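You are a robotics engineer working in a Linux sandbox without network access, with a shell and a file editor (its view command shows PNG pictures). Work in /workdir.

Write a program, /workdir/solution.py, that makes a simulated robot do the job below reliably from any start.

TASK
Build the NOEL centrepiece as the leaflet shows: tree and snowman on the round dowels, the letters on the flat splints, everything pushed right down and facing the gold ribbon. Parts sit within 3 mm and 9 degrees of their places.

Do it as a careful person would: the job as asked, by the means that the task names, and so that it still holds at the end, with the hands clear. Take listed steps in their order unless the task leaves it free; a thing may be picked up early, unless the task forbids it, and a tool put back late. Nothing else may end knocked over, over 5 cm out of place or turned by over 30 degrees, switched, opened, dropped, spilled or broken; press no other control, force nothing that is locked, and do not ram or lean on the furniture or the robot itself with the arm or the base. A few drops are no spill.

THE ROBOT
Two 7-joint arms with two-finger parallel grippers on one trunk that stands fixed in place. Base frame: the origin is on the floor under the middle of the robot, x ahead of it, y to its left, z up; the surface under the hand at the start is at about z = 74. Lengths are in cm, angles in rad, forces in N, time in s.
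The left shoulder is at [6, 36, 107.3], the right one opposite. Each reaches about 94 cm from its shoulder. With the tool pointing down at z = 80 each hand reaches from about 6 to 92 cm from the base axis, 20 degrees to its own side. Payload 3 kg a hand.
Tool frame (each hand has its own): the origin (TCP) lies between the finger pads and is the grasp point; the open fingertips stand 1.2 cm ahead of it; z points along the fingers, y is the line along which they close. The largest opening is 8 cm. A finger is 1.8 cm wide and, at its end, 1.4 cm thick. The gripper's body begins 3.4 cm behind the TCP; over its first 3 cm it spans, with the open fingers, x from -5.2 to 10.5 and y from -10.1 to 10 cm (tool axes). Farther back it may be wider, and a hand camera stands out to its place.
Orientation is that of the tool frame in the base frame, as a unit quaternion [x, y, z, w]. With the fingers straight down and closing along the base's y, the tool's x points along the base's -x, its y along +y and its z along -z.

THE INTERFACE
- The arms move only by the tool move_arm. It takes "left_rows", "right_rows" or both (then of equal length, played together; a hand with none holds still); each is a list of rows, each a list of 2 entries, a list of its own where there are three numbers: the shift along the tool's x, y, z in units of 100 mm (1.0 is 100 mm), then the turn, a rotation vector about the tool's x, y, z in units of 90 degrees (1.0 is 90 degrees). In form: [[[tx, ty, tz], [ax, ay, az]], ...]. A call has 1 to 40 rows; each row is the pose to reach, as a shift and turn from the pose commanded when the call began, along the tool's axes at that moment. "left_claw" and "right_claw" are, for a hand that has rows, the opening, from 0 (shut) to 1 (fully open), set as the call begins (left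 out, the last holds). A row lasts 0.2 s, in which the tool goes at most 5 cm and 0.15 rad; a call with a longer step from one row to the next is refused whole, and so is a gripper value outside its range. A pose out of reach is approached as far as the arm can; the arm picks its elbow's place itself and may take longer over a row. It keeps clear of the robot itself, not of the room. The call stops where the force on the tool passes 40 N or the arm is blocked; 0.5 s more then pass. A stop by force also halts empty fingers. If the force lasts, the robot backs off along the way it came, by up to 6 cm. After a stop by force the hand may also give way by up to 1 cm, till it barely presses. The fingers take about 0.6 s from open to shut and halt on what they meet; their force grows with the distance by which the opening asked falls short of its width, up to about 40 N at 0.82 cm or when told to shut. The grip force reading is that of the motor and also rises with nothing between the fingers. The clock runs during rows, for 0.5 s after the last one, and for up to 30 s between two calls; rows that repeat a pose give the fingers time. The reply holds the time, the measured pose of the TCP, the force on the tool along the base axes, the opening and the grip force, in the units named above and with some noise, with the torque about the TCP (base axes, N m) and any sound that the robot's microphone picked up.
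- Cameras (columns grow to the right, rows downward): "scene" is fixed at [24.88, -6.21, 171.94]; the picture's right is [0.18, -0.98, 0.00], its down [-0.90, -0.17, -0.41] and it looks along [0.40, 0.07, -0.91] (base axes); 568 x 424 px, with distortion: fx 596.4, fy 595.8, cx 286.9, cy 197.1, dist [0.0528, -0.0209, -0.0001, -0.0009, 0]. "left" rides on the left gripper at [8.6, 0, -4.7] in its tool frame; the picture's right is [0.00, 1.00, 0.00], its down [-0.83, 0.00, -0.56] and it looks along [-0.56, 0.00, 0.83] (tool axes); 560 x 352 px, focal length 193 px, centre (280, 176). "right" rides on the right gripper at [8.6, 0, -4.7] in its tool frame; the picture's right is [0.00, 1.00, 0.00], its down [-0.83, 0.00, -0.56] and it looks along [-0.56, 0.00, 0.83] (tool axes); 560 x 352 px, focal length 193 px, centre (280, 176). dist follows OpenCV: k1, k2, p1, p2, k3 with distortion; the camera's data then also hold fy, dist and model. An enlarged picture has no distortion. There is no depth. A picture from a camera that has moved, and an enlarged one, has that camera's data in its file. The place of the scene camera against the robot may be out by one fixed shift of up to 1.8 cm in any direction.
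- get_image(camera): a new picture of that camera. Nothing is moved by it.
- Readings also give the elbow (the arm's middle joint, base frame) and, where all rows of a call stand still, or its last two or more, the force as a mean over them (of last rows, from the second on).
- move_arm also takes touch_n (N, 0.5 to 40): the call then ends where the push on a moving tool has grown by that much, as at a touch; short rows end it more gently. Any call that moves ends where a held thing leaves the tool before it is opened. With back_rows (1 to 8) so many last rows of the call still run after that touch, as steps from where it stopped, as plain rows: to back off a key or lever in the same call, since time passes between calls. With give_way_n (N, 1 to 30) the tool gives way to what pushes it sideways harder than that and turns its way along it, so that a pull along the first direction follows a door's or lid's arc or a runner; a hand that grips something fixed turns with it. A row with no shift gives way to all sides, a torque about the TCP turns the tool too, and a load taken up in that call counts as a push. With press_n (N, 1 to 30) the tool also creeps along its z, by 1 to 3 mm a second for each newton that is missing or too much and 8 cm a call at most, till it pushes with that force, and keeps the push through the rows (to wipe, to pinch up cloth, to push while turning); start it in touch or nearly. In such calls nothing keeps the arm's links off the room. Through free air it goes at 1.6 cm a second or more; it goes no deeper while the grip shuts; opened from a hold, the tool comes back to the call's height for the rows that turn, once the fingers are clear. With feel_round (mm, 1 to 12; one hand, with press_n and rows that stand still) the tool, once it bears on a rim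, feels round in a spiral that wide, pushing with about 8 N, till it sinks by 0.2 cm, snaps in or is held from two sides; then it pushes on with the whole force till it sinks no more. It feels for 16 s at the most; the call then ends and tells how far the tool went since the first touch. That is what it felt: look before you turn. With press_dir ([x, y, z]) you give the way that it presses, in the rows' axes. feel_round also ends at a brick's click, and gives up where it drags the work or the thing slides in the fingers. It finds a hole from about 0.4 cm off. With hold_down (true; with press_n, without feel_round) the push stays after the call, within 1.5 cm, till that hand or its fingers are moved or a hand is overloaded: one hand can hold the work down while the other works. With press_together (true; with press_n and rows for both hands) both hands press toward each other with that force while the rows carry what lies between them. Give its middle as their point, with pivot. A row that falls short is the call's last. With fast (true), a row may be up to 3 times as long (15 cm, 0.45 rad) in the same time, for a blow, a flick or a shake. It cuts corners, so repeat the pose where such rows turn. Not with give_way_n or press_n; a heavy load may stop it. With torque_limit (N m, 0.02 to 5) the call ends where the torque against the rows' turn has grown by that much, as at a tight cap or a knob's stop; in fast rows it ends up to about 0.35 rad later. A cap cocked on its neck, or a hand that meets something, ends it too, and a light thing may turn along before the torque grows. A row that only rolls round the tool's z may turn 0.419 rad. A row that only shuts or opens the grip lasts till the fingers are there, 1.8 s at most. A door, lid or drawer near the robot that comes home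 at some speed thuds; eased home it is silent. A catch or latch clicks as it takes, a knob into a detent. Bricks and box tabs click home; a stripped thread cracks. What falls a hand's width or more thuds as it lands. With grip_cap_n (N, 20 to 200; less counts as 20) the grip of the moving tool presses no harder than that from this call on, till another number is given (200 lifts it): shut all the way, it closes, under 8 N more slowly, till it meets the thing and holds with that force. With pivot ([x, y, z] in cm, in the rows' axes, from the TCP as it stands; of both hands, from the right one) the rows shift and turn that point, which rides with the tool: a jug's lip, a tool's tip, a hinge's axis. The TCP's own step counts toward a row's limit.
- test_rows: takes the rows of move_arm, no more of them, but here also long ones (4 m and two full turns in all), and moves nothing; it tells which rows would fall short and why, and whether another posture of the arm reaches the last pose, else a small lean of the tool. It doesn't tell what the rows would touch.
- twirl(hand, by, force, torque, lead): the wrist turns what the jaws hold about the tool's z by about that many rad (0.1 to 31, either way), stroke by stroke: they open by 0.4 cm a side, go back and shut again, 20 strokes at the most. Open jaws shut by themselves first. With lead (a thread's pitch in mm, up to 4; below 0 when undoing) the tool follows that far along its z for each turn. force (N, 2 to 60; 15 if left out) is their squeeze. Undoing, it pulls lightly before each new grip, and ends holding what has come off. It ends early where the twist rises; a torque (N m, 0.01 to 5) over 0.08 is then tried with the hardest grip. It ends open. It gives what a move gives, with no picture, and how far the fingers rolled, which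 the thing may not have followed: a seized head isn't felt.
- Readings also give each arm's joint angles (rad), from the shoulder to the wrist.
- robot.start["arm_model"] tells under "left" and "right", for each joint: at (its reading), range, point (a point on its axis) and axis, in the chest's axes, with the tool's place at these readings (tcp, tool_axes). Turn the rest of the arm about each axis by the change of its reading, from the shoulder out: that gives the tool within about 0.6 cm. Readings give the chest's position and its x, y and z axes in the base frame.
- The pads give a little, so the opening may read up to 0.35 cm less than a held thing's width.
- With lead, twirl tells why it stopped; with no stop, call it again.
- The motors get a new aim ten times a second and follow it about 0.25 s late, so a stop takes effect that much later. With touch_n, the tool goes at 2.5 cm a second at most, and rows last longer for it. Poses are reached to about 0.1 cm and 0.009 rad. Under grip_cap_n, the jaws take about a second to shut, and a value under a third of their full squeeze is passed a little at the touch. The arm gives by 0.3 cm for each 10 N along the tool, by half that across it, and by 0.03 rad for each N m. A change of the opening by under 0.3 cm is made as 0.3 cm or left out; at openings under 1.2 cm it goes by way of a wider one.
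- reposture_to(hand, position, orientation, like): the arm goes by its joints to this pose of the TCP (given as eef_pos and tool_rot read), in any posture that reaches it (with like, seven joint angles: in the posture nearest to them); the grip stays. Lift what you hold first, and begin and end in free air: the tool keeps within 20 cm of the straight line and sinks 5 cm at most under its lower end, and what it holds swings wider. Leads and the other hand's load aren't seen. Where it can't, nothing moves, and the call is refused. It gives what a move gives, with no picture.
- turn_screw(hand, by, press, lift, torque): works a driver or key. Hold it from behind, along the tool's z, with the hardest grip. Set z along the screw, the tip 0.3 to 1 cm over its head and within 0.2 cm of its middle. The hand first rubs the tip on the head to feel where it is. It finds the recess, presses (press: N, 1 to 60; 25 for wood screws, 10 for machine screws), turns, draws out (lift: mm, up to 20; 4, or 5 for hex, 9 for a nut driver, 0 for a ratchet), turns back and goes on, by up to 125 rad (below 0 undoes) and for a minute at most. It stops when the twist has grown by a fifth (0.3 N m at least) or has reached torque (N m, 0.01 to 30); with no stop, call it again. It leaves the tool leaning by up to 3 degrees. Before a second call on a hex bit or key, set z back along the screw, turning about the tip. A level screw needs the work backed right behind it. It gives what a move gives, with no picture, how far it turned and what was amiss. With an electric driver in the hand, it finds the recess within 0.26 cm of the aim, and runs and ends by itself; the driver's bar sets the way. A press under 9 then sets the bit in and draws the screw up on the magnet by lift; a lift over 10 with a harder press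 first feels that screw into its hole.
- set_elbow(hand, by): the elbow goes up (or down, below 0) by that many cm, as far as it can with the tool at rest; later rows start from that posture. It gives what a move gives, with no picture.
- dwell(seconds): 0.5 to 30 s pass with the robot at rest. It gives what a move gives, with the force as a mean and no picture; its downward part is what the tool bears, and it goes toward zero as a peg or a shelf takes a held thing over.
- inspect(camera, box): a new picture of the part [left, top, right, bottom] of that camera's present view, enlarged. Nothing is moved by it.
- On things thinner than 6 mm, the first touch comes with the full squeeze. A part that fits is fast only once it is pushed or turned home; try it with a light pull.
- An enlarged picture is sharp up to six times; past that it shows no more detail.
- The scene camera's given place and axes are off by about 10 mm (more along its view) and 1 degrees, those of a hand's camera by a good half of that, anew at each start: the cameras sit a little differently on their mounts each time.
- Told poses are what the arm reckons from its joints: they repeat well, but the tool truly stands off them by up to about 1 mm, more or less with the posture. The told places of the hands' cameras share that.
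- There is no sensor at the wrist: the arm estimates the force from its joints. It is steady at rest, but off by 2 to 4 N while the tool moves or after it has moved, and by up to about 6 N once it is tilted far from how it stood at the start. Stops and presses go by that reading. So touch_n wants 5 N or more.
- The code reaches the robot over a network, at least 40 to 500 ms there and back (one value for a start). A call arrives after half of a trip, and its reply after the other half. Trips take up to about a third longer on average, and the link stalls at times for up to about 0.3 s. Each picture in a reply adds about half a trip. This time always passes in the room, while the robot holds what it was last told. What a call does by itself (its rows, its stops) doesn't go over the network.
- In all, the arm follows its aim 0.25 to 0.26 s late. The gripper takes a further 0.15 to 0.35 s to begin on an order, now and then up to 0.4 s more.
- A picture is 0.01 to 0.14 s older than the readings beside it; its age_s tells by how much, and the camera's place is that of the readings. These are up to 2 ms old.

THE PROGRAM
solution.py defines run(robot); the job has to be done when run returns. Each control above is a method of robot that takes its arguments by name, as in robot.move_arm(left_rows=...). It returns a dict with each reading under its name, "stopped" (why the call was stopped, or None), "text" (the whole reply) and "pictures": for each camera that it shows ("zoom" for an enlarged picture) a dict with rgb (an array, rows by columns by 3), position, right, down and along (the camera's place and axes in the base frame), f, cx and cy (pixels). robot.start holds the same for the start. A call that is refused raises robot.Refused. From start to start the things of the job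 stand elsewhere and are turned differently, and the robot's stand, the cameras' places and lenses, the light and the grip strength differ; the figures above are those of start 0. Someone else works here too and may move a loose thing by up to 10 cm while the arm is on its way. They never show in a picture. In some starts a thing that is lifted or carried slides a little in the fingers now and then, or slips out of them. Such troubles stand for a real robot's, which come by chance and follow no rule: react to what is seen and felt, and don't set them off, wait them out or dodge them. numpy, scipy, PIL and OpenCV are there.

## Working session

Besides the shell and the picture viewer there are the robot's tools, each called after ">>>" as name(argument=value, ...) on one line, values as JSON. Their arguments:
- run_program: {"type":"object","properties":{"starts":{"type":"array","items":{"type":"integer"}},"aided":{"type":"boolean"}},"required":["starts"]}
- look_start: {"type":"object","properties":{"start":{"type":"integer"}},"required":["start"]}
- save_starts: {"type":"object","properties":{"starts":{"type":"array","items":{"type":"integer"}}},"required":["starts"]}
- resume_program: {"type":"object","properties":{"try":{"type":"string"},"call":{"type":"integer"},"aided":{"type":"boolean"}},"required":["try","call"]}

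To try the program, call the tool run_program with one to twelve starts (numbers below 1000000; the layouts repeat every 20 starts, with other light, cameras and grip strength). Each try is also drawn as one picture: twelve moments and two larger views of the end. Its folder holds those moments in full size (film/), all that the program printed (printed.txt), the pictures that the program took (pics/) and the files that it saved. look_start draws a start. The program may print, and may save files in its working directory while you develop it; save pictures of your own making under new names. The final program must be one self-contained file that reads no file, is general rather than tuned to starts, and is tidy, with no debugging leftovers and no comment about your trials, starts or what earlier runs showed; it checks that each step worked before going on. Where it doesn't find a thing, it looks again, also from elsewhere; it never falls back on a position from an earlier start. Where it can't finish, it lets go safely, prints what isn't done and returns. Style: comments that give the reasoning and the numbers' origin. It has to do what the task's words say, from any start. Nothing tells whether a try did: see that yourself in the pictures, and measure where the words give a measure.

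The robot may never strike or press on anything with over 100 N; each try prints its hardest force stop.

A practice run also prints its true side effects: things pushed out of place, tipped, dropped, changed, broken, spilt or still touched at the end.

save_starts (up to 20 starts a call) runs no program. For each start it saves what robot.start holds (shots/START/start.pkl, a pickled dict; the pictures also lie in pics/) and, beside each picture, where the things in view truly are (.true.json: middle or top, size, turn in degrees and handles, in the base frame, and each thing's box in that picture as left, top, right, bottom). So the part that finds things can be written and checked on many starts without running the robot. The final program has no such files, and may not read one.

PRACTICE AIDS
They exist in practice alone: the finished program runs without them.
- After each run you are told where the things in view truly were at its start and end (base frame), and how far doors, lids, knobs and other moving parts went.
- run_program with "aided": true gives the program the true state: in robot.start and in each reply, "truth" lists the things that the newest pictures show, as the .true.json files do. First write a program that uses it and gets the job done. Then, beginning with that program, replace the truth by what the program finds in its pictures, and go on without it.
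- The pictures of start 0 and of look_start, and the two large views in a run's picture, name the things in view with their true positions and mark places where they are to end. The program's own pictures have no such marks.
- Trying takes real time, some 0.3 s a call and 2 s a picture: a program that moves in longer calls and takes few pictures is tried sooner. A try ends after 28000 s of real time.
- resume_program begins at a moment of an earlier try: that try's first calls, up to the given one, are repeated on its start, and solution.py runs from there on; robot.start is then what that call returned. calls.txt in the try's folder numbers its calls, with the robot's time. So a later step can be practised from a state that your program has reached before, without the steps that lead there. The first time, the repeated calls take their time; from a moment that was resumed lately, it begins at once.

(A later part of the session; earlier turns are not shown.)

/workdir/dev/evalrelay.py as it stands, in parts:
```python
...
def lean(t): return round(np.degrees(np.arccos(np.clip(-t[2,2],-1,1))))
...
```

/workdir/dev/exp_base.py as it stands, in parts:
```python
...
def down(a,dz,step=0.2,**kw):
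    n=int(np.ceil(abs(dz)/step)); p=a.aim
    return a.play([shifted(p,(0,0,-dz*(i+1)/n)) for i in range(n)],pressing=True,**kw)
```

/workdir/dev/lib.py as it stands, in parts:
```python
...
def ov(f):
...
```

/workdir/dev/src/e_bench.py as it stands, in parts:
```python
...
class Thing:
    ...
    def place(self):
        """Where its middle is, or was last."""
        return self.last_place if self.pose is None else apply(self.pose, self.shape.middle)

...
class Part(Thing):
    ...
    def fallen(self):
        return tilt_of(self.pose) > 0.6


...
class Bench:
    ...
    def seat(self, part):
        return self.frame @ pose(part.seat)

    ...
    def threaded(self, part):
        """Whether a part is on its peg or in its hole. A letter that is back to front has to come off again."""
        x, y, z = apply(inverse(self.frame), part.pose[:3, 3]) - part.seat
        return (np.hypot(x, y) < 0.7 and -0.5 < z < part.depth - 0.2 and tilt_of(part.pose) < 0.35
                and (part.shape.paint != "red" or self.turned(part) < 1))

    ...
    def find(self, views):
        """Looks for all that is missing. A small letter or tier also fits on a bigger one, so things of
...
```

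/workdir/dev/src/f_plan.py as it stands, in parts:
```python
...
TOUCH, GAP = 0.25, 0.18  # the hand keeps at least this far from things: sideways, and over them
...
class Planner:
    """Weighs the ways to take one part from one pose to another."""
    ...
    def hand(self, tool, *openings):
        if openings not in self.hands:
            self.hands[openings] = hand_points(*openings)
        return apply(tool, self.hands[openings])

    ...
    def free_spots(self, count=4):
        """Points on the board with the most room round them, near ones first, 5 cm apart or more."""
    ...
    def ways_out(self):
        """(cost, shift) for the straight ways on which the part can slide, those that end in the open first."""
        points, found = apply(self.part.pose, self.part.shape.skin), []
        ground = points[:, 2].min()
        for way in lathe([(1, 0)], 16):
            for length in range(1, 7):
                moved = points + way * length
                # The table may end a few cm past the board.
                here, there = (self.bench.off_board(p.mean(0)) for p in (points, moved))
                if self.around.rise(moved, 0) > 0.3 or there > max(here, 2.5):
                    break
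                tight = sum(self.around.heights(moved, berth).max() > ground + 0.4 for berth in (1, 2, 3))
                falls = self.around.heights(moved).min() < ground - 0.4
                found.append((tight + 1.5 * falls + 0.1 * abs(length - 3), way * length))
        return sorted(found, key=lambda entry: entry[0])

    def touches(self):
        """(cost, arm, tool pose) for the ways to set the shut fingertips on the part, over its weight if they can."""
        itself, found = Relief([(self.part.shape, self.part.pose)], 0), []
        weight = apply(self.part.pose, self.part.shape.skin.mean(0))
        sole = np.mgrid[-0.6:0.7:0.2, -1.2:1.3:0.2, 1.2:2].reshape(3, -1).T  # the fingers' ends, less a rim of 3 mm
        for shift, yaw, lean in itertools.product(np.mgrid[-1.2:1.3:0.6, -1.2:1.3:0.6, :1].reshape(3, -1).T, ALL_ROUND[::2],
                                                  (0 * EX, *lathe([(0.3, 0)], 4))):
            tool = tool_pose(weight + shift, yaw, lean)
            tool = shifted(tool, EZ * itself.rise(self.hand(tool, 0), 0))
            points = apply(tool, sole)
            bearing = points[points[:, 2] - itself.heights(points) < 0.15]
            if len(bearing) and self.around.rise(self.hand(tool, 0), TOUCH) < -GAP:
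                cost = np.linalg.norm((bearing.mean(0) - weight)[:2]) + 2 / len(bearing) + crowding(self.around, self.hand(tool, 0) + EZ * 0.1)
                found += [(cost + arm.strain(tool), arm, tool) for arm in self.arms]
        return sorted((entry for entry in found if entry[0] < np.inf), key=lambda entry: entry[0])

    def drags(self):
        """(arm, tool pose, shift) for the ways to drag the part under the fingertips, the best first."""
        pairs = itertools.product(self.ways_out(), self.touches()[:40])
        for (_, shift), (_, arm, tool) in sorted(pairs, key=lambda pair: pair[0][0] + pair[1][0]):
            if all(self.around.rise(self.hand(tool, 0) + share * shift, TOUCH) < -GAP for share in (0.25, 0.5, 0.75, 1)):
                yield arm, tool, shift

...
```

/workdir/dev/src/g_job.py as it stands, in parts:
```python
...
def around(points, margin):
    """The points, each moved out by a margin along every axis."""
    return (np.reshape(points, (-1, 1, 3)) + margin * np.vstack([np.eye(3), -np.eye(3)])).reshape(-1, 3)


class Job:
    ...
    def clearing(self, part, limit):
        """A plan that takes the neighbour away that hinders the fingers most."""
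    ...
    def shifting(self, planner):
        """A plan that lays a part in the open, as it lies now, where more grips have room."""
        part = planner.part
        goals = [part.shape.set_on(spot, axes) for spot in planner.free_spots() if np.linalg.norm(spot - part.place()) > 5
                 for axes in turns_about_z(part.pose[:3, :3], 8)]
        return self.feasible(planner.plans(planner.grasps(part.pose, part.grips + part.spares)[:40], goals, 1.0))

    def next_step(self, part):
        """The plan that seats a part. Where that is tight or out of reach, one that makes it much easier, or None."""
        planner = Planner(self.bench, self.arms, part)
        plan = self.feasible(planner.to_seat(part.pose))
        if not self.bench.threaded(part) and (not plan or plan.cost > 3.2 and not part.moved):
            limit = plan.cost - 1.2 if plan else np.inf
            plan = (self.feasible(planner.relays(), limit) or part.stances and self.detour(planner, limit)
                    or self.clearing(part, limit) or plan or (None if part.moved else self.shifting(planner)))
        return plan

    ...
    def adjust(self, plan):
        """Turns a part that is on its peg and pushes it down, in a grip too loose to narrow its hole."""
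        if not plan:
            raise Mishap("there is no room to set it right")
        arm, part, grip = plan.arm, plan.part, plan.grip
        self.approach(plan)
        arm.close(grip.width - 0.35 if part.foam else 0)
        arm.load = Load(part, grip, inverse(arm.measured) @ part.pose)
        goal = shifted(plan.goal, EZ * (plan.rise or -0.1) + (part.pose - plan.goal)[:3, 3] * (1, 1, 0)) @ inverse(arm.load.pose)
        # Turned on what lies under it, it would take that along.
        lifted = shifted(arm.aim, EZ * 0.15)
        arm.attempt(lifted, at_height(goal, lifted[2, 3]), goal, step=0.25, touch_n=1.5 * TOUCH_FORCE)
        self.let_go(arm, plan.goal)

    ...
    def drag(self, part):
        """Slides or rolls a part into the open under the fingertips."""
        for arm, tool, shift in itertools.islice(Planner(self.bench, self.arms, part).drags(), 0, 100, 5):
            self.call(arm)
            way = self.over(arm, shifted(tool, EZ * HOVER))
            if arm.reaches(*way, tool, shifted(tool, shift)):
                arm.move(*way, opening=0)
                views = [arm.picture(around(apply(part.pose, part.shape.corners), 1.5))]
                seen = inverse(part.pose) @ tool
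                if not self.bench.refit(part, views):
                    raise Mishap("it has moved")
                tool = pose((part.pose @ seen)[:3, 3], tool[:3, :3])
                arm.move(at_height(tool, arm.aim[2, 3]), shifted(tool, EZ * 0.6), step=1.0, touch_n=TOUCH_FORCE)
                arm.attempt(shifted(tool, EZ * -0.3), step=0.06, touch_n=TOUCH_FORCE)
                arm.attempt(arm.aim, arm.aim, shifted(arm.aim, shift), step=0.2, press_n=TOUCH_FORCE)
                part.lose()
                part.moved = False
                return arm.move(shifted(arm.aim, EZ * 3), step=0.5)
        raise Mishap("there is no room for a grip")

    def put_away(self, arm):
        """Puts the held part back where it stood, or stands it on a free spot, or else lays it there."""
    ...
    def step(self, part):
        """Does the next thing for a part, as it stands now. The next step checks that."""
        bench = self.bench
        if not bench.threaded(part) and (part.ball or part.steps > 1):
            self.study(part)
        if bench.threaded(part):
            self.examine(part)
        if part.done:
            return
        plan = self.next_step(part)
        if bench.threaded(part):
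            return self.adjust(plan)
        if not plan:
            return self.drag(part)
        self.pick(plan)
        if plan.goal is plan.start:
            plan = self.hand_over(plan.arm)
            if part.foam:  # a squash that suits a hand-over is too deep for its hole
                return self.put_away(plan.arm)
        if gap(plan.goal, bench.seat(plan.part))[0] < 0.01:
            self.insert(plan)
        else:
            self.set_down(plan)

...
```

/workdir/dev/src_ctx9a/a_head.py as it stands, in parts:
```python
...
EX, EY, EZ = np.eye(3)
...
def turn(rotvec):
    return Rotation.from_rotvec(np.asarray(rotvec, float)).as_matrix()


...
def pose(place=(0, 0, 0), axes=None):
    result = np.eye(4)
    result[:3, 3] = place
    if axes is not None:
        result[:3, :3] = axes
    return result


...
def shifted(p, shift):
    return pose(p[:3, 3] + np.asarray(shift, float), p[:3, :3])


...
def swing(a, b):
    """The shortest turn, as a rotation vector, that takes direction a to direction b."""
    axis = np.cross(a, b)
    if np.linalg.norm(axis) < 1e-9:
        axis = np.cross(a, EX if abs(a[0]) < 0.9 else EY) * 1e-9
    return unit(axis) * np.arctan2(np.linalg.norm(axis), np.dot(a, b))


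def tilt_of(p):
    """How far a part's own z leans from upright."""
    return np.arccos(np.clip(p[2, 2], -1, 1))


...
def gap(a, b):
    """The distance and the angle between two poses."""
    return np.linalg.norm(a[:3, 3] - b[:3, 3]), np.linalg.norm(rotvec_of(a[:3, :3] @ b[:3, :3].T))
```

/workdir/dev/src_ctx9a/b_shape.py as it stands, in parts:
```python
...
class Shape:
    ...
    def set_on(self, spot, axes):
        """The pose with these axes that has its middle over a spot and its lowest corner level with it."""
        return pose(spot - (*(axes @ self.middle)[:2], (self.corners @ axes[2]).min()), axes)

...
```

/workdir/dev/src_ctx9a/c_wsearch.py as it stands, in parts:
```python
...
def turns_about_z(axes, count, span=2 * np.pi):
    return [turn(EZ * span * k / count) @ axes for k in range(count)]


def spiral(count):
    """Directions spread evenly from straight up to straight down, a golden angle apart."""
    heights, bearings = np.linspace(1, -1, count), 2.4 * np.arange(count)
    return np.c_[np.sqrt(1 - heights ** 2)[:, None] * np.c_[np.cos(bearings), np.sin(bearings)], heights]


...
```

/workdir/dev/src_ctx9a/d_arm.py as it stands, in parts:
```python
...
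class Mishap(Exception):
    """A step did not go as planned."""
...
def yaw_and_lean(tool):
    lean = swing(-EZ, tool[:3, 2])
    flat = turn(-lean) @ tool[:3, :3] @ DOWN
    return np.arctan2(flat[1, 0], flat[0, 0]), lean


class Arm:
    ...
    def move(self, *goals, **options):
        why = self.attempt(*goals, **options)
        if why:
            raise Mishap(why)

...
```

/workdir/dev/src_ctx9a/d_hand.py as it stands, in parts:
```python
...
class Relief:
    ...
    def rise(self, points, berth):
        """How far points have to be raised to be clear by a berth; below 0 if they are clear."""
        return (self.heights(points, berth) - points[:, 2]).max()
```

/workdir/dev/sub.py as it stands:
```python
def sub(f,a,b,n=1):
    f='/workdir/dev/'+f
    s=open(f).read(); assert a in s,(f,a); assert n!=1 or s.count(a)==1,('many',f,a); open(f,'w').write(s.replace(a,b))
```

```bash
cd /workdir/dev; cat > e.py <<'EOF'
from sub import sub
sub('src/f_plan.py','if len(bearing) and self.around.rise(self.hand(tool, 0), TOUCH) < -GAP:','if len(bearing) and self.around.rise(self.hand(tool, 0), TOUCH) < 0:')
sub('src/f_plan.py','self.hand(tool, 0) + EZ * 0.1)','self.hand(tool, 0) + EZ * GAP)')
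sub('src/f_plan.py','share * shift, TOUCH) < -GAP','share * shift, TOUCH) < 0')
sub('src/f_plan.py','            for length in range(1, 7):\n','            for length in range(1, 3 if self.part.ball else 7):  # a ball would roll out from under the fingers\n')
sub('src/g_job.py','''        """A plan that lays a part in the open, as it lies now, where more grips have room."""
        part = planner.part
        goals = [part.shape.set_on(spot, axes) for spot in planner.free_spots() if np.linalg.norm(spot - part.place()) > 5
                 for axes in turns_about_z(part.pose[:3, :3], 8)]
''','''        """A plan that lays a part in the open, where more grips have room. It lies as it does now,
        but for a ball: that can only be seated by its sides, so these are brought level."""
        part = planner.part
        spots, stances = [s for s in planner.free_spots() if np.linalg.norm(s - part.place()) > 5], [part.pose[:3, :3]]
        if part.ball:
            spots, stances = spots[:1], [turn(swing(down, -EZ)) for down in spiral(60) if abs(down[1]) < 0.4 and down[0] > -0.6]
        goals = [part.shape.set_on(spot, axes) for spot in spots for stance in stances for axes in turns_about_z(stance, 8)]
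''')
EOF
python3 e.py; cat > t.py <<'EOF'
from evalrelay import *
import glob
d=ov(sorted(glob.glob('../runs/044_start23/ov/*find.pkl'))[0]); b=d['bench']; part=d['T'][d['missing'][0]]
P=Planner(b,arms,part); print(part.place())
for arm,tool,shift in itertools.islice(P.drags(),0,20,5): print('  ',arm.name,tool[:3,3],np.degrees(yaw_and_lean(tool)[0]).round(),yaw_and_lean(tool)[1],shift)
d=ov(sorted(glob.glob('../runs/044_start34/ov/*find.pkl'))[2]); b=d['bench']; part=d['T'][d['missing'][0]]
J=Job.__new__(Job); J.arms=arms; J.bench=b; J.feasible=lambda plans,limit=np.inf: next((p for p in plans if p.cost<limit),None)
rng=np.random.default_rng(0)
for k in range(24):
    if k:
        ax=Rotation.random(random_state=k).as_matrix(); part.pose=part.shape.set_on(np.array([55.7,-23,b.frame[2,3]-2.8]),ax)
    t0=time.process_time(); p=J.next_step(part)
    kind='none' if not p else 'relay' if p.goal is p.start else 'seat' if gap(p.goal,b.seat(part))[0]<.01 else 'stand' if tilt_of(p.goal)<.01 else 'shift'
    print('down',-part.pose[2,:3].round(2),kind,p and (round(p.cost,1),lean(p.start@p.grip.tool),lean(p.goal@p.grip.tool),-p.goal[2,:3].round(2),round(p.rise,2)),'%.0fs'%(time.process_time()-t0),flush=True)
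EOF
timeout 560 python3 t.py
```

```text
[53.089 14.165 74.869]
   left [51.887 14.139 76.232] -120.0 [ 0. -0.  0.] [-2.828 -2.828  0.   ]
   left [51.887 14.139 76.231] -60.0 [ 0. -0.  0.] [-2.828 -2.828  0.   ]
   left [52.487 12.939 76.233] 180.0 [ 0. -0.  0.] [-2.828 -2.828  0.   ]
   left [51.887 12.939 76.23 ] -60.0 [ 0. -0.  0.] [-2.828 -2.828  0.   ]
down [0.03 1.   0.02] stand (np.float64(0.9), 0, 0, array([-0., -0., -1.]), 0) 22s
down [0.68 0.64 0.36] relay (np.float64(3.2), 18, 18, array([0.68, 0.64, 0.36]), 0) 23s
down [-0.26  0.15 -0.95] seat (np.float64(1.7), 7, 12, array([-0., -0., -1.]), 0) 0s
down [-0.29  0.96 -0.01] stand (np.float64(0.9), 0, 0, array([-0., -0., -1.]), 0) 23s
down [ 0.46  0.54 -0.71] seat (np.float64(1.3), 21, 24, array([-0., -0., -1.]), 0) 0s
down [-0.32  0.29 -0.9 ] seat (np.float64(1.1), 13, 12, array([-0., -0., -1.]), 0) 0s
down [-0.79 -0.59 -0.15] stand (np.float64(0.9), 0, 0, array([-0., -0., -1.]), 0) 47s
down [-0.15 -0.42  0.9 ] relay (np.float64(0.8), 16, 16, array([-0.15, -0.42,  0.9 ]), 0) 4s
down [-0.39  0.65 -0.65] stand (np.float64(2.2), 11, 47, array([-0., -0., -1.]), 0) 10s
down [ 0.01 -0.49 -0.87] stand (np.float64(0.9), 0, 0, array([-0., -0., -1.]), 0) 2s
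down [ 0.88  0.48 -0.02] stand (np.float64(0.9), 0, 0, array([-0., -0., -1.]), 0) 49s
down [ 0.31  0.86 -0.4 ] stand (np.float64(0.9), 0, 0, array([-0., -0., -1.]), 0) 15s
down [ 0.57  0.53 -0.62] seat (np.float64(1.5), 28, 24, array([-0., -0., -1.]), 0) 0s
down [0.48 0.55 0.68] relay (np.float64(0.5), 8, 8, array([0.48, 0.55, 0.68]), 0) 2s
down [-0.23  0.08  0.97] relay (np.float64(1.3), 17, 17, array([-0.23,  0.08,  0.97]), 0) 6s
down [-0.9  -0.42 -0.13] seat (np.float64(3.0), 26, 58, array([-0., -0., -1.]), 0) 0s
down [-0.02 -0.68  0.74] relay (np.float64(1.7), 29, 29, array([-0.02, -0.68,  0.74]), 0) 10s
down [-0.88  0.32  0.35] relay (np.float64(0.8), 24, 24, array([-0.88,  0.32,  0.35]), 0) 7s
down [0.15 0.12 0.98] relay (np.float64(0.6), 17, 17, array([0.15, 0.12, 0.98]), 0) 18s
down [ 0.8  -0.32 -0.5 ] seat (np.float64(1.6), 24, 36, array([-0., -0., -1.]), 0) 0s
down [-0.24  0.62 -0.75] stand (np.float64(3.1), 17, 47, array([-0., -0., -1.]), 0) 7s
down [ 0.14  0.04 -0.99] seat (np.float64(0.9), 9, 0, array([-0., -0., -1.]), 0) 0s
down [0.27 0.92 0.27] stand (np.float64(0.9), 0, 0, array([-0., -0., -1.]), 0) 38s
down [ 0.56 -0.63 -0.54] seat (np.float64(2.4), 21, 36, array([-0., -0., -1.]), 0) 0s
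```

```bash
cd /workdir/dev; cat > e.py <<'EOF'
from sub import sub
sub('src/g_job.py','''            limit = plan.cost - 1.2 if plan else np.inf
''','''            limit = plan.cost - 1.2 if plan else 100
''')
sub('src/g_job.py','''        if bench.threaded(part):
            return self.adjust(plan)
        if not plan:
            return self.drag(part)
''','''        if not plan and not bench.threaded(part):
            if part.fallen() and self.drag(part):
                return
            plan = self.clearing(part, np.inf)  # more than one neighbour may have to go
        if not plan:
            raise Mishap("there is no room for a grip")
        if bench.threaded(part):
            return self.adjust(plan)
''')
sub('src/g_job.py','''        if not plan:
            raise Mishap("there is no room to set it right")
''','')
sub('src/g_job.py','''        """Slides or rolls a part into the open under the fingertips."""''','''        """Slides or rolls a part into the open under the fingertips. Returns whether there was a way."""''')
sub('src/g_job.py','''                return arm.move(shifted(arm.aim, EZ * 3), step=0.5)
        raise Mishap("there is no room for a grip")
''','''                arm.move(shifted(arm.aim, EZ * 3), step=0.5)
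                return True
        return False
''')
EOF
python3 e.py; sed -i 's/range(24)/(0,3,6,9,10,11,22)/' t.py; timeout 560 python3 t.py | tail -7; ./build.sh hook_log.py hook_drop.py; echo "/workdir/runs/044_start23/state_10.pkl 10 56.6 11.5 84" > resume.txt; sed -i 's/^23:.*/23: 10/' drop.txt; sed -n 118,126p ../runs/044_start23/calls.txt | cut -c1-150
```

```text
down [0.03 1.   0.02] shift (np.float64(2.7), 42, 34, array([0.64, 0.24, 0.73]), np.float64(0.81)) 25s
down [-0.29  0.96 -0.01] none None 24s
down [-0.79 -0.59 -0.15] shift (np.float64(1.5), 12, 37, array([-0.39, -0.4 , -0.83]), np.float64(0.35)) 53s
down [ 0.01 -0.49 -0.87] shift (np.float64(0.9), 8, 13, array([ 0.05, -0.36, -0.93]), 0) 3s
down [ 0.88  0.48 -0.02] shift (np.float64(1.2), 6, 25, array([0.95, 0.13, 0.29]), np.float64(0.7)) 49s
down [ 0.31  0.86 -0.4 ] shift (np.float64(2.2), 7, 44, array([ 0.87,  0.24, -0.42]), np.float64(0.26)) 13s
down [0.27 0.92 0.27] stand (np.float64(0.9), 0, 0, array([-0., -0., -1.]), 0) 37s
118 147.7 s move_arm
119 148.8 s dwell
120 149.9 s dwell
121 151.0 s dwell
122 152.1 s dwell
123 153.1 s dwell
124 155.3 s move_arm
125 156.4 s dwell
126 157.5 s dwell
```

```bash
cd /workdir/dev; cat > e.py <<'EOF'
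from sub import sub
sub('src/e_bench.py','''        return tilt_of(self.pose) > 0.6
''','''        return tilt_of(self.pose) > (0.3 if self.ball else 0.6)
''')
EOF
python3 e.py; ./build.sh hook_log.py hook_drop.py
```

```text
(no output)
```

>>> resume_program(try="044_start23", call=123)

```text
start 23: the program ran to its end; ended at 811 s after 519 calls; force stops 1, the hardest at 49 N; side effects: none; picture: runs/045_start23/film.png
truly, at the start (base frame, cm): round bamboo dowel middle [74.1, 33.9, 80.4], turned -90.0 degrees; round bamboo dowel middle [74.3, 30.1, 80.4], turned -90.0 degrees; flat bamboo splint middle [54.3, 36.8, 76.5], turned -90.0 degrees; flat bamboo splint middle [54.3, 34.2, 76.5], turned -90.0 degrees; flat bamboo splint middle [54.3, 31.6, 76.5], turned -90.0 degrees; flat bamboo splint middle [54.3, 29.0, 76.5], turned -90.0 degrees; largest green tree tier middle [65.8, 24.0, 75.9], turned -90.0 degrees; large green tree tier middle [77.1, 40.0, 75.9], turned 179.0 degrees; small green tree tier middle [49.9, 31.8, 75.9], turned 159.0 degrees; smallest green tree tier middle [57.5, 25.7, 75.9], turned -25.0 degrees; gold tree star middle [74.2, 22.0, 77.1], turned -90.0 degrees; snowman body middle [75.4, -7.6, 77.1], turned 138.0 degrees; snowman head middle [56.0, -22.4, 76.6], turned 146.0 degrees; black snowman hat middle [70.5, -27.1, 75.9], turned -113.0 degrees; red letter n middle [64.8, -24.3, 78.0], turned -90.0 degrees; red letter o middle [56.3, -15.3, 78.0], turned -90.0 degrees
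truly, at the end (base frame, cm): round bamboo dowel middle [74.1, 33.9, 80.4], turned -90.0 degrees; round bamboo dowel middle [74.2, 30.0, 80.3], turned -90.0 degrees; flat bamboo splint middle [57.3, 7.6, 77.2], turned 90.0 degrees; largest green tree tier middle [65.8, 24.0, 75.9], turned -90.0 degrees; large green tree tier middle [77.1, 40.0, 75.9], turned 179.0 degrees; small green tree tier middle [49.9, 31.8, 75.9], turned 159.0 degrees; smallest green tree tier middle [57.5, 25.7, 75.9], turned -25.0 degrees; gold tree star middle [74.2, 22.0, 77.1], turned -90.0 degrees; snowman body middle [75.4, -7.6, 77.1], turned 138.0 degrees; snowman head middle [56.0, -22.4, 76.6], turned 146.0 degrees; black snowman hat middle [70.5, -27.1, 75.9], turned -113.0 degrees; red letter n middle [64.8, -24.3, 78.0], turned -90.0 degrees; red letter o middle [56.3, -15.3, 78.0], turned -90.0 degrees; red letter e middle [58.9, -31.8, 78.0], turned -113.0 degrees; red letter l middle [62.9, -18.6, 78.0], turned 155.0 degrees
the O's splint the arm fell short
the O's splint stopped in row 14 (left hand): the force on the tool passed its limit at 49 N (the readings are from after the stop) (hand on the other arm); the commanded pose is now the measured one
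the O's splint the arm fell short
the O's splint the hands can't meet
>> the O's splint True steps 10 time 806
Not done: the tree's dowel, the snowman's dowel, the largest tier, the large tier, the small tier, the smallest tier, the star, the body, the head, the hat, the N's splint, the E's splint, the L's splint, the N, the L, the O, the E
```

```bash
cd /workdir/dev; cut -c1-260 ../runs/045_start23/log.txt | grep -v "refit.*True" | sed 's/ \+/ /g' | head -150
```

```text
 124 169 find: missing [] found [("the O's splint", [53.1, 14.2, 74.9], 90)] cpu 31
 136 218 study the O's splint (array([53.1, 14.2, 75. ]), 'up', array([0.6 , 0.8 , 0.01]), 'yaw 53') [2] sc 0.90 seen 31 d [-0.03 0.01 0.1 ] r [-1.7 -2.1 -0. ] n1
 136 218 DRAG the O's splint [53.08 14.16 75.01]
 141 237 STOP row 16 (left hand): the force on the tool changed by as much as was asked [] [51.89, 14.15, 76.37] [-1.3, 0.2, 0.6]
 143 244 dragged to [49.09 11.34 78.95] F [ 0.1 0.5 -2.3]
 167 258 find: missing [] found [("the O's splint", [54.6, 28.1, 74.7], 90)] cpu 37
 184 315 untwist left [-0.12 -0.63 -0.29 2.26 -0.17 1.5 -0.34]
 208 333 find: missing [] found [("the O's splint", [50.4, 11.3, 75.0], 89)] cpu 4
 208 333 study the O's splint (array([50.4, 11.3, 75. ]), 'up', array([0.6 , 0.8 , 0.02]), 'yaw 56') 
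 208 333 DRAG the O's splint [50.42 11.32 74.98]
 211 348 untwist left [-0.12 -0.63 -0.29 2.26 -0.17 1.5 -0.34]
 216 359 STOP row 16 (left hand): the force on the tool changed by as much as was asked [] [50.46, 11.38, 76.39] [-1.1, 0.7, 1.0]
 218 365 dragged to [50.48 8.49 79.01] F [-0.6 -0.2 -2.5]
 242 381 find: missing [] found [("the O's splint", [50.6, 8.4, 74.9], 89)] cpu 3
 254 404 study the O's splint (array([50.6, 8.4, 75. ]), 'up', array([0.6, 0.8, 0. ]), 'yaw 54') [8] sc 0.94 seen 39 d [-0.01 -0. 0.04] r [-4. -4. -0.1] n1
 255 404 PICK the O's splint left cost 0.41 w 0.8 open 2.2 at [-1. 0. 0.4] from [50.6 8.4 75. ] yaw -127 to [49.6 7.1 75. ] yaw -127 lean [0. 0.] rise 0.00 q [ 0.42 0.37 0.17 2.27 -0.11 0.51 2.08]
 262 419 STOP row 15 (left hand): the force on the tool changed by as much as was asked [] [49.89, 7.41, 76.12] [-2.2, 0.8, -0.9]
 265 424 close 0.00 True 0.69 21.3
 266 424 hand w 0.69 N 21.3 rel [ 0. 0. -0.31] [-0. -0. 0.3] [11] sc 1.00 seen 6 n 1 z 76.10 F [-2.3 0.6 -0.9]
 269 427 hand w 0.69 N 20.6 rel [-0.01 0.01 -0.31] [-0. -0. 0.2] [12] sc 0.98 seen 6 n 1 z 79.06 F [-1.9 1.8 -2.4]
 270 427 hand w 0.69 N 20.6 rel [-0.01 0. -0.3 ] [-0. -0. 0.2] [13] sc 0.98 seen 6 n 1 z 79.05 F [-1.9 1.8 -2.4]
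 276 436 hand w 0.69 N 20.6 rel [-0. 0.01 -0.31] [-0. 0.1 0.1] [14] sc 0.97 seen 6 n 1 z 104.93 F [-0.2 -1.9 0.1]
 276 436 PRESENT the O's splint right cost 1.62 w 0.8 open 2.0 at [0. 0. 3.] from [50.6 8.4 75. ] yaw -0 to [57.2 7.6 75.6] yaw -0 lean [ -0. -24.] rise 0.48 giver z [-0.01 -0.91 -0.42] taker z [ 0.46 0.7 -0.55] q [-1.11 0.47 1.73 2.4 1.26 0.52 0.
 281 449 close 0.00 True 0.73 25.8
 284 453 withdraw left [(1.39, 0.1, array([-0.5, -0.7, 0.3])), (0.73, 26.6, array([-0.4, -2.3, 1.4]))]
 289 466 untwist left [-0.12 -0.64 -0.29 2.26 -0.17 1.5 -0.34]
 290 466 hand w 0.73 N 26.3 rel [-0.03 0.06 -0.08] [-0. 1.4 0.1] [15] sc 0.94 seen 5 n 1 z 106.73 F [-0.1 0.1 0.9]
 291 466 test right row 4: joint 6, 7 at its end (1 is at the shoulder); short by 5.5 cm and 0.314 rad; another posture of the arm
 292 466 test right row 4: joint 6, 7 at its end (1 is at the shoulder); short by 5.3 cm and 0.297 rad; another posture of the arm
 293 466 test right row 4: joint 6, 7 at its end (1 is at the shoulder); short by 3.0 cm and 0.209 rad; another posture of the arm
 293 466 sight [0. 0. 0.] 
 294 472 play the arm fell short miss 10.83 0.680 trim [ 0.07 0. -0.07]
 294 472 MISHAP insert the arm fell short
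 294 472 MISHAP step the arm fell short
 296 474 PUT AWAY
 297 474 test right row 3: joint 5, 6, 7 at its end (1 is at the shoulder); short by 2.7 cm and 0.227 rad; another posture of the 
 298 474 test right row 3: joint 6, 7 at its end (1 is at the shoulder); short by 7.5 cm and 0.454 rad; another posture of the arm
 299 474 test right row 2: joint 6, 7 at its end (1 is at the shoulder); short by 5.5 cm and 0.209 rad; another posture of the arm
 300 474 test right row 2: joint 6, 7 at its end (1 is at the shoulder); short by 13.4 cm and 0.279 rad; another posture of the ar
 301 474 test right row 2: joint 6, 7 at its end (1 is at the shoulder); short by 9.6 cm and 0.471 rad; another posture of the arm
 302 474 test right row 2: joint 6, 7 at its end (1 is at the shoulder); short by 14.7 cm and 0.419 rad; another posture of the ar
 303 474 test right row 2: joint 6, 7 at its end (1 is at the shoulder); short by 5.4 cm and 0.419 rad; another posture of the arm
 304 474 test right row 3: joint 6, 7 at its end (1 is at the shoulder); short by 2.5 cm and 0.349 rad; another posture of the arm
 305 474 test right row 2: joint 6, 7 at its end (1 is at the shoulder); short by 0.7 cm and 0.07 rad; another posture of the arm 
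 305 474 MISHAP put_away there is no place to put it
 306 477 STOP ['heard: thud'] [52.74, 3.6, 93.99] [0.3, 0.7, 0.3]
 309 479 test right row 2: joint 6, 7 at its end (1 is at the shoulder); short by 13.3 cm and 0.175 rad; another posture of the ar
 310 480 play the arm fell short miss 16.97 0.012 trim [ 0.07 0. -0.07]
 311 480 test right row 2: joint 6, 7 at its end (1 is at the shoulder); short by 13.2 cm and 0.192 rad; another posture of the ar
 312 481 play the arm fell short miss 16.03 0.009 trim [ 0.07 0. -0.07]
 320 492 STOP row 14 (left hand): the force on the tool passed its limit at 49 N (the readings are from after the stop) (hand on the other arm) [] [53.56, 9.27, 98.73] [3.0, 2.6, -0.4]
 321 493 play the arm fell short miss 0.35 0.072 trim [-0.11 0.06 -0.06]
 323 497 play the arm fell short miss 3.84 0.073 trim [-0.11 0.06 -0.06]
 324 499 untwist left [-0.12 -0.64 -0.28 2.27 -0.17 1.49 -0.34]
 326 500 test right row 2: joint 6, 7 at its end (1 is at the shoulder); short by 8.0 cm and 0.122 rad; another posture of the arm
 327 501 play the arm fell short miss 12.29 0.014 trim [ 0.07 0. -0.07]
 328 501 test right row 2: joint 6, 7 at its end (1 is at the shoulder); short by 13.6 cm and 0.209 rad; another posture of the ar
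 329 502 play the arm fell short miss 11.37 0.021 trim [ 0.07 0. -0.07]
 337 513 play the arm fell short miss 0.79 0.056 trim [-0.11 0.06 -0.06]
 340 518 play the arm fell short miss 3.53 0.053 trim [-0.11 0.06 -0.06]
 341 520 untwist left [-0.12 -0.64 -0.29 2.27 -0.17 1.49 -0.34]
 343 521 test right row 2: joint 6, 7 at its end (1 is at the shoulder); short by 13.5 cm and 0.209 rad; another posture of the ar
 344 522 play the arm fell short miss 10.60 0.010 trim [ 0.07 0. -0.07]
 345 522 test right row 2: joint 6, 7 at its end (1 is at the shoulder); short by 13.4 cm and 0.209 rad; another posture of the ar
 346 523 play the arm fell short miss 9.55 0.009 trim [ 0.07 0. -0.07]
 359 534 test left row 3: the arm would meet the other arm; short by 0.9 cm and 0.175 rad; no clear posture reaches the last pose
 360 534 test left row 3: the arm would meet the other arm; short by 2.4 cm and 0.436 rad; no clear posture reaches the last pose
 361 534 test left row 4: the arm would meet the other arm; short by 0.4 cm and 0.087 rad; no clear posture reaches the last pose
 362 534 test left row 4: the arm would meet the other arm; short by 1.7 cm and 0.454 rad; no clear posture reaches the last pose
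 363 534 test left row 5: the arm would meet the other arm; short by 1.3 cm and 0.367 rad; no clear posture reaches the last pose
 364 534 test left row 4: the arm would meet the other arm; short by 2.1 cm and 0.489 rad; no clear posture reaches the last pose
 364 534 find: missing [] found [("the O's splint", [50.6, 2.1, 75.0], 90)] cpu 10
 365 534 test right row 2: joint 6, 7 at its end (1 is at the shoulder); short by 13.2 cm and 0.227 rad; another posture of the ar
 366 546 play the arm fell short miss 8.76 0.016 trim [ 0.07 0. -0.07]
 367 546 test left row 2: the arm would meet the other arm; short by 2.7 cm and 0.227 rad; no clear posture reaches the last pose
 368 546 test left row 2: the arm would meet the other arm; short by 2.3 cm and 0.244 rad; no clear posture reaches the last pose
 369 546 test left row 2: the arm would meet the other arm; short by 3.0 cm and 0.244 rad; no clear posture reaches the last pose
 370 546 test left row 2: the arm would meet the other arm; short by 13.0 cm and 0.035 rad; no clear posture reaches the last pos
 371 546 test left row 2: the arm would meet the other arm; short by 16.2 cm and 0.349 rad; no clear posture reaches the last pos
 372 546 test left row 2: the arm would meet the other arm; short by 10.5 cm and 0.244 rad; no clear posture reaches the last pos
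 373 546 test left row 2: the arm would meet the other arm; short by 3.6 cm and 0.332 rad; no clear posture reaches the last pose
 374 546 test left row 2: the arm would meet the other arm; short by 3.9 cm and 0.332 rad; no clear posture reaches the last pose
 375 546 test left row 2: the arm would meet the other arm; short by 1.8 cm and 0.192 rad; no clear posture reaches the last pose
 376 546 test left row 2: the arm would meet the other arm; short by 1.2 cm and 0.209 rad; no clear posture reaches the last pose
 377 546 test left row 2: the arm would meet the other arm; short by 1.0 cm and 0.175 rad; no clear posture reaches the last pose
 378 546 test left row 2: the arm would meet the other arm; short by 0.9 cm and 0.14 rad; no clear posture reaches the last pose 
 378 546 study the O's splint (array([50.6, 2.1, 75. ]), 'up', array([0.75, 0.66, 0. ]), 'yaw -155') 
 378 546 DRAG the O's splint [50.62 2.06 75.02]
 379 546 test right row 2: joint 6, 7 at its end (1 is at the shoulder); short by 13.2 cm and 0.227 rad; another posture of the ar
 380 551 play the arm fell short miss 8.01 0.009 trim [ 0.07 0. -0.07]
 381 551 test left row 2: the arm would meet the other arm; short by 15.4 cm and 0.035 rad; no clear posture reaches the last pos
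 383 555 play the arm fell short miss 2.71 0.045 trim [-0.11 0.06 -0.06]
 384 557 untwist left [-0.12 -0.64 -0.28 2.27 -0.17 1.5 -0.33]
 385 557 test right row 2: joint 6, 7 at its end (1 is at the shoulder); short by 13.2 cm and 0.209 rad; another posture of the ar
 386 558 play the arm fell short miss 7.11 0.009 trim [ 0.07 0. -0.07]
 387 558 test right row 2: joint 6, 7 at its end (1 is at the shoulder); short by 4.0 cm and 0.209 rad; another posture of the arm
 388 558 test right row 2: joint 6, 7 at its end (1 is at the shoulder); short by 17.9 cm and 0.314 rad; another posture of the ar
 389 559 play the arm fell short miss 6.12 0.019 trim [ 0.07 0. -0.07]
 390 563 untwist right [-0.12 -0.64 -0.29 2.26 -0.17 1.49 -0.34]
 397 579 dragged to [50.33 3.07 78.76] F [-0.9 0.9 -2.2]
 421 594 find: missing [] found [("the O's splint", [50.3, 2.8, 75.0], 89)] cpu 27
 433 640 study the O's splint (array([50.2, 2.8, 75. ]), 'up', array([0.75, 0.66, 0.01]), 'yaw 39') [19] sc 0.94 seen 39 d [-0.02 0.01 0.03] r [14.8 13.3 0.1] n1
 434 640 PICK the O's splint left cost 0.43 w 0.8 open 2.2 at [-1. 0. 0.4] from [50.2 2.8 75. ] yaw -139 to [49. 1.8 75. ] yaw -139 lean [-1. -1.] rise 0.00 q [ 1.2 0.5 -0.51 2.14 0.43 0.6 1.79]
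 442 657 STOP row 14 (left hand): the force on the tool changed by as much as was asked [] [49.4, 2.08, 76.14] [-1.4, 0.8, 0.0]
 445 662 close 0.00 True 0.69 20.9
 446 662 hand w 0.69 N 20.9 rel [-0. 0.01 -0.27] [ 0. -1. 0.1] [22] sc 0.99 seen 6 n 1 z 76.11 F [-0.9 0.6 -0.7]
 449 665 hand w 0.69 N 20.4 rel [-0.01 0.01 -0.27] [ 0.1 -0.9 0.2] [23] sc 0.97 seen 6 n 1 z 79.10 F [-0.4 0.7 -1.8]
 450 665 hand w 0.69 N 20.4 rel [-0.01 0.01 -0.27] [ 0.1 -0.9 0.2] [24] sc 0.96 seen 6 n 1 z 79.10 F [-0.4 0.7 -1.8]
 457 665 test right row 5: the arm would meet the other arm; short by 0.6 cm and 0.0 rad; no clear posture reaches the last pose f
 461 665 test right row 5: the arm would meet the other arm; short by 0.7 cm and 0.0 rad; no clear posture reaches the last pose f
 471 665 test right row 5: the arm would meet the other arm; short by 0.4 cm and 0.0 rad; no clear posture reaches the last pose f
 480 665 test right row 5: the arm would meet the other arm; short by 0.6 cm and 0.0 rad; no clear posture reaches the last pose f
 484 665 test right row 5: the arm would meet the other arm; short by 0.7 cm and 0.0 rad; no clear posture reaches the last pose f
 494 665 test right row 5: the arm would meet the other arm; short by 0.4 cm and 0.0 rad; no clear posture reaches the last pose f
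 503 665 test right row 5: the arm would meet the other arm; short by 0.6 cm and 0.0 rad; no clear posture reaches the last pose f
 507 665 test right row 5: the arm would meet the other arm; short by 0.7 cm and 0.0 rad; no clear posture reaches the last pose f
 517 665 test right row 5: the arm would meet the other arm; short by 0.4 cm and 0.0 rad; no clear posture reaches the last pose f
 519 665 MISHAP present the hands can't meet
 519 665 MISHAP hand_over the hands can't meet
 519 665 MISHAP step the hands can't meet
 520 676 PUT AWAY
 524 680 hand w 0.69 N 20.9 rel [ 0. 0.01 -0.23] [-0. 0.7 0. ] [25] sc 0.96 seen 6 n 1 z 78.01 F [-1.6 0.6 -0.8]
 526 684 let go w 0.69 20.7 F [-2. 0.6 -0.4] foot [-0.03 0.01 0.1 ]
 543 704 study the O's splint (array([73.7, 7. , 75. ]), 'up', array([0.68, 0.73, 0. ]), 'yaw 47') [26] sc 0.94 seen 39 d [-0.17 -0.01 -0.08] r [ 0.1 -0.2 2.1] n1
 544 704 PICK the O's splint left cost 1.14 w 0.8 open 2.2 at [-1. 0. 0.4] from [73.7 7. 75. ] yaw -133 to [72.6 5.8 74.9] yaw -133 lean [ 0. -0.] rise 0.00 q [ 0.76 0.97 -0.46 1.29 0.45 0.99 1.62]
 551 720 STOP row 18 (left hand): the force on the tool changed by as much as was asked [] [72.93, 6.12, 76.05] [-1.7, 0.1, 0.3]
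 554 724 close 0.00 True 0.69 20.3
 555 724 hand w 0.69 N 20.3 rel [-0. 0.01 -0.26] [-0. 0.9 0.3] [29] sc 0.98 seen 6 n 1 z 76.04 F [-1.2 -0.3 -0.2]
 558 728 hand w 0.69 N 21.2 rel [-0.02 0.01 -0.29] [-0. -0.7 0.2] [30] sc 0.97 seen 6 n 1 z 79.01 F [-0.2 0.4 -2.5]
 559 728 hand w 0.69 N 21.2 rel [-0.02 0. -0.29] [-0. -0.8 0.3] [31] sc 0.97 seen 6 n 1 z 79.01 F [-0.2 0.4 -2.5]
 568 738 hand w 0.69 N 20.5 rel [-0.01 0.01 -0.27] [-0. 0.5 0.2] [32] sc 0.95 seen 6 n 1 z 104.92 F [-0.3 -0.5 0.1]
 568 738 PRESENT the O's splint right cost 1.62 w 0.8 open 2.0 at [0. 0. 3.] from [73.7 7. 75. ] yaw -0 to [57.2 7.6 75.6] yaw -0 lean [ -0. -24.] rise 0.48 giver z [-0. -0.98 -0.22] taker z [ 0.46 0.56 -0.68] q [-0.06 -0. 0.5 2.41 1.76 1.11 0.
 573 750 close 0.00 True 0.73 26.5
 576 754 withdraw left [(1.39, 0.1, array([-0.1, -0.3, 0.5])), (0.73, 26.7, array([-1.8, -1.1, 0.4]))]
 581 762 hand w 0.73 N 26.4 rel [-0.06 0.05 -0.13] [-0.1 1.7 0.4] [33] sc 0.92 seen 5 n 1 z 107.17 F [-0.2 -2.2 -0.2]
 590 770 sight [0.24 0.04 0. ] 
 592 772 hand w 0.73 N 26.0 rel [-0.07 0.06 -0.13] [-0.1 1.7 0.3] [34] sc 0.94 seen 5 n 1 z 85.04 F [-0.4 -1.7 1.4]
 594 774 hand w 0.73 N 26.7 rel [-0.07 0.05 -0.12] [-0.1 1.5 0.6] [35] sc 0.95 seen 5 n 1 z 82.01 F [-2. -1. -0.7]
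 598 779 hand w 0.73 N 27.0 rel [ 0. -0. 0.] [0. 0. 0.] [36] sc 0.90 seen 3 n 1 z 80.24 F [-1.4 -1. -1.4]
 598 779 sink 0.55 True foot [ 0.1 -0.02 -0.15]
 601 782 hand w 0.73 N 26.4 rel [ 0. -0. 0.] [0. 0. 0.] [37] sc 0.71 seen 1 n 1 z 79.29 F [-1.7 -0.5 0.3]
 601 782 sink 0.8 True foot [ 0.06 -0.02 -0.16]
 601 782 let go w 0.73 26.4 F [-1.7 -0.5 0.3] foot [ 0.06 -0.02 0.44]
 608 798 untwist right [-0.12 -0.63 -0.28 2.26 -0.17 1.49 -0.34]
 617 806 examine the O's splint (array([0.25, 0.1 , 0.07]), 'yaw 179.8 tilt 0.6') [38] sc 0.89 seen 12
 619 811 END cpu 135 real 426 MB 233 {'test_rows': (191, 54), 'move_arm': (148, 159), 'inspect': (149, 59), 'reposture_to': (8, 10), 'get_image': (3, 2), 'dwell': (20, 8)}
```

```bash
cd /workdir; wc -l dev/src/*.py; cat dev/build.sh; ls runs | tail -5
```

```text
    85 dev/src/a_head.py
   146 dev/src/b_shape.py
    70 dev/src/b_yparts.py
   192 dev/src/c_view.py
   118 dev/src/c_wsearch.py
   123 dev/src/c_xplinth.py
   211 dev/src/d_arm.py
    64 dev/src/d_hand.py
   350 dev/src/e_bench.py
   177 dev/src/f_plan.py
   618 dev/src/g_job.py
  2154 total
#!/bin/bash
# build.sh [hook.py ...]: concatenates the sources (and dev hooks) into solution.py
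cd /workdir/dev
python3 - "$@" <<'PY'
import sys,glob
parts=[open(f).read().strip('\n') for f in sorted(glob.glob('src/*.py'))+sys.argv[1:]]
open('/workdir/solution.py','w').write('\n\n\n'.join(parts)+'\n')
PY
python3 -m py_compile /workdir/solution.py
044_start33
044_start34
044_start35
044_start36
045_start23
```

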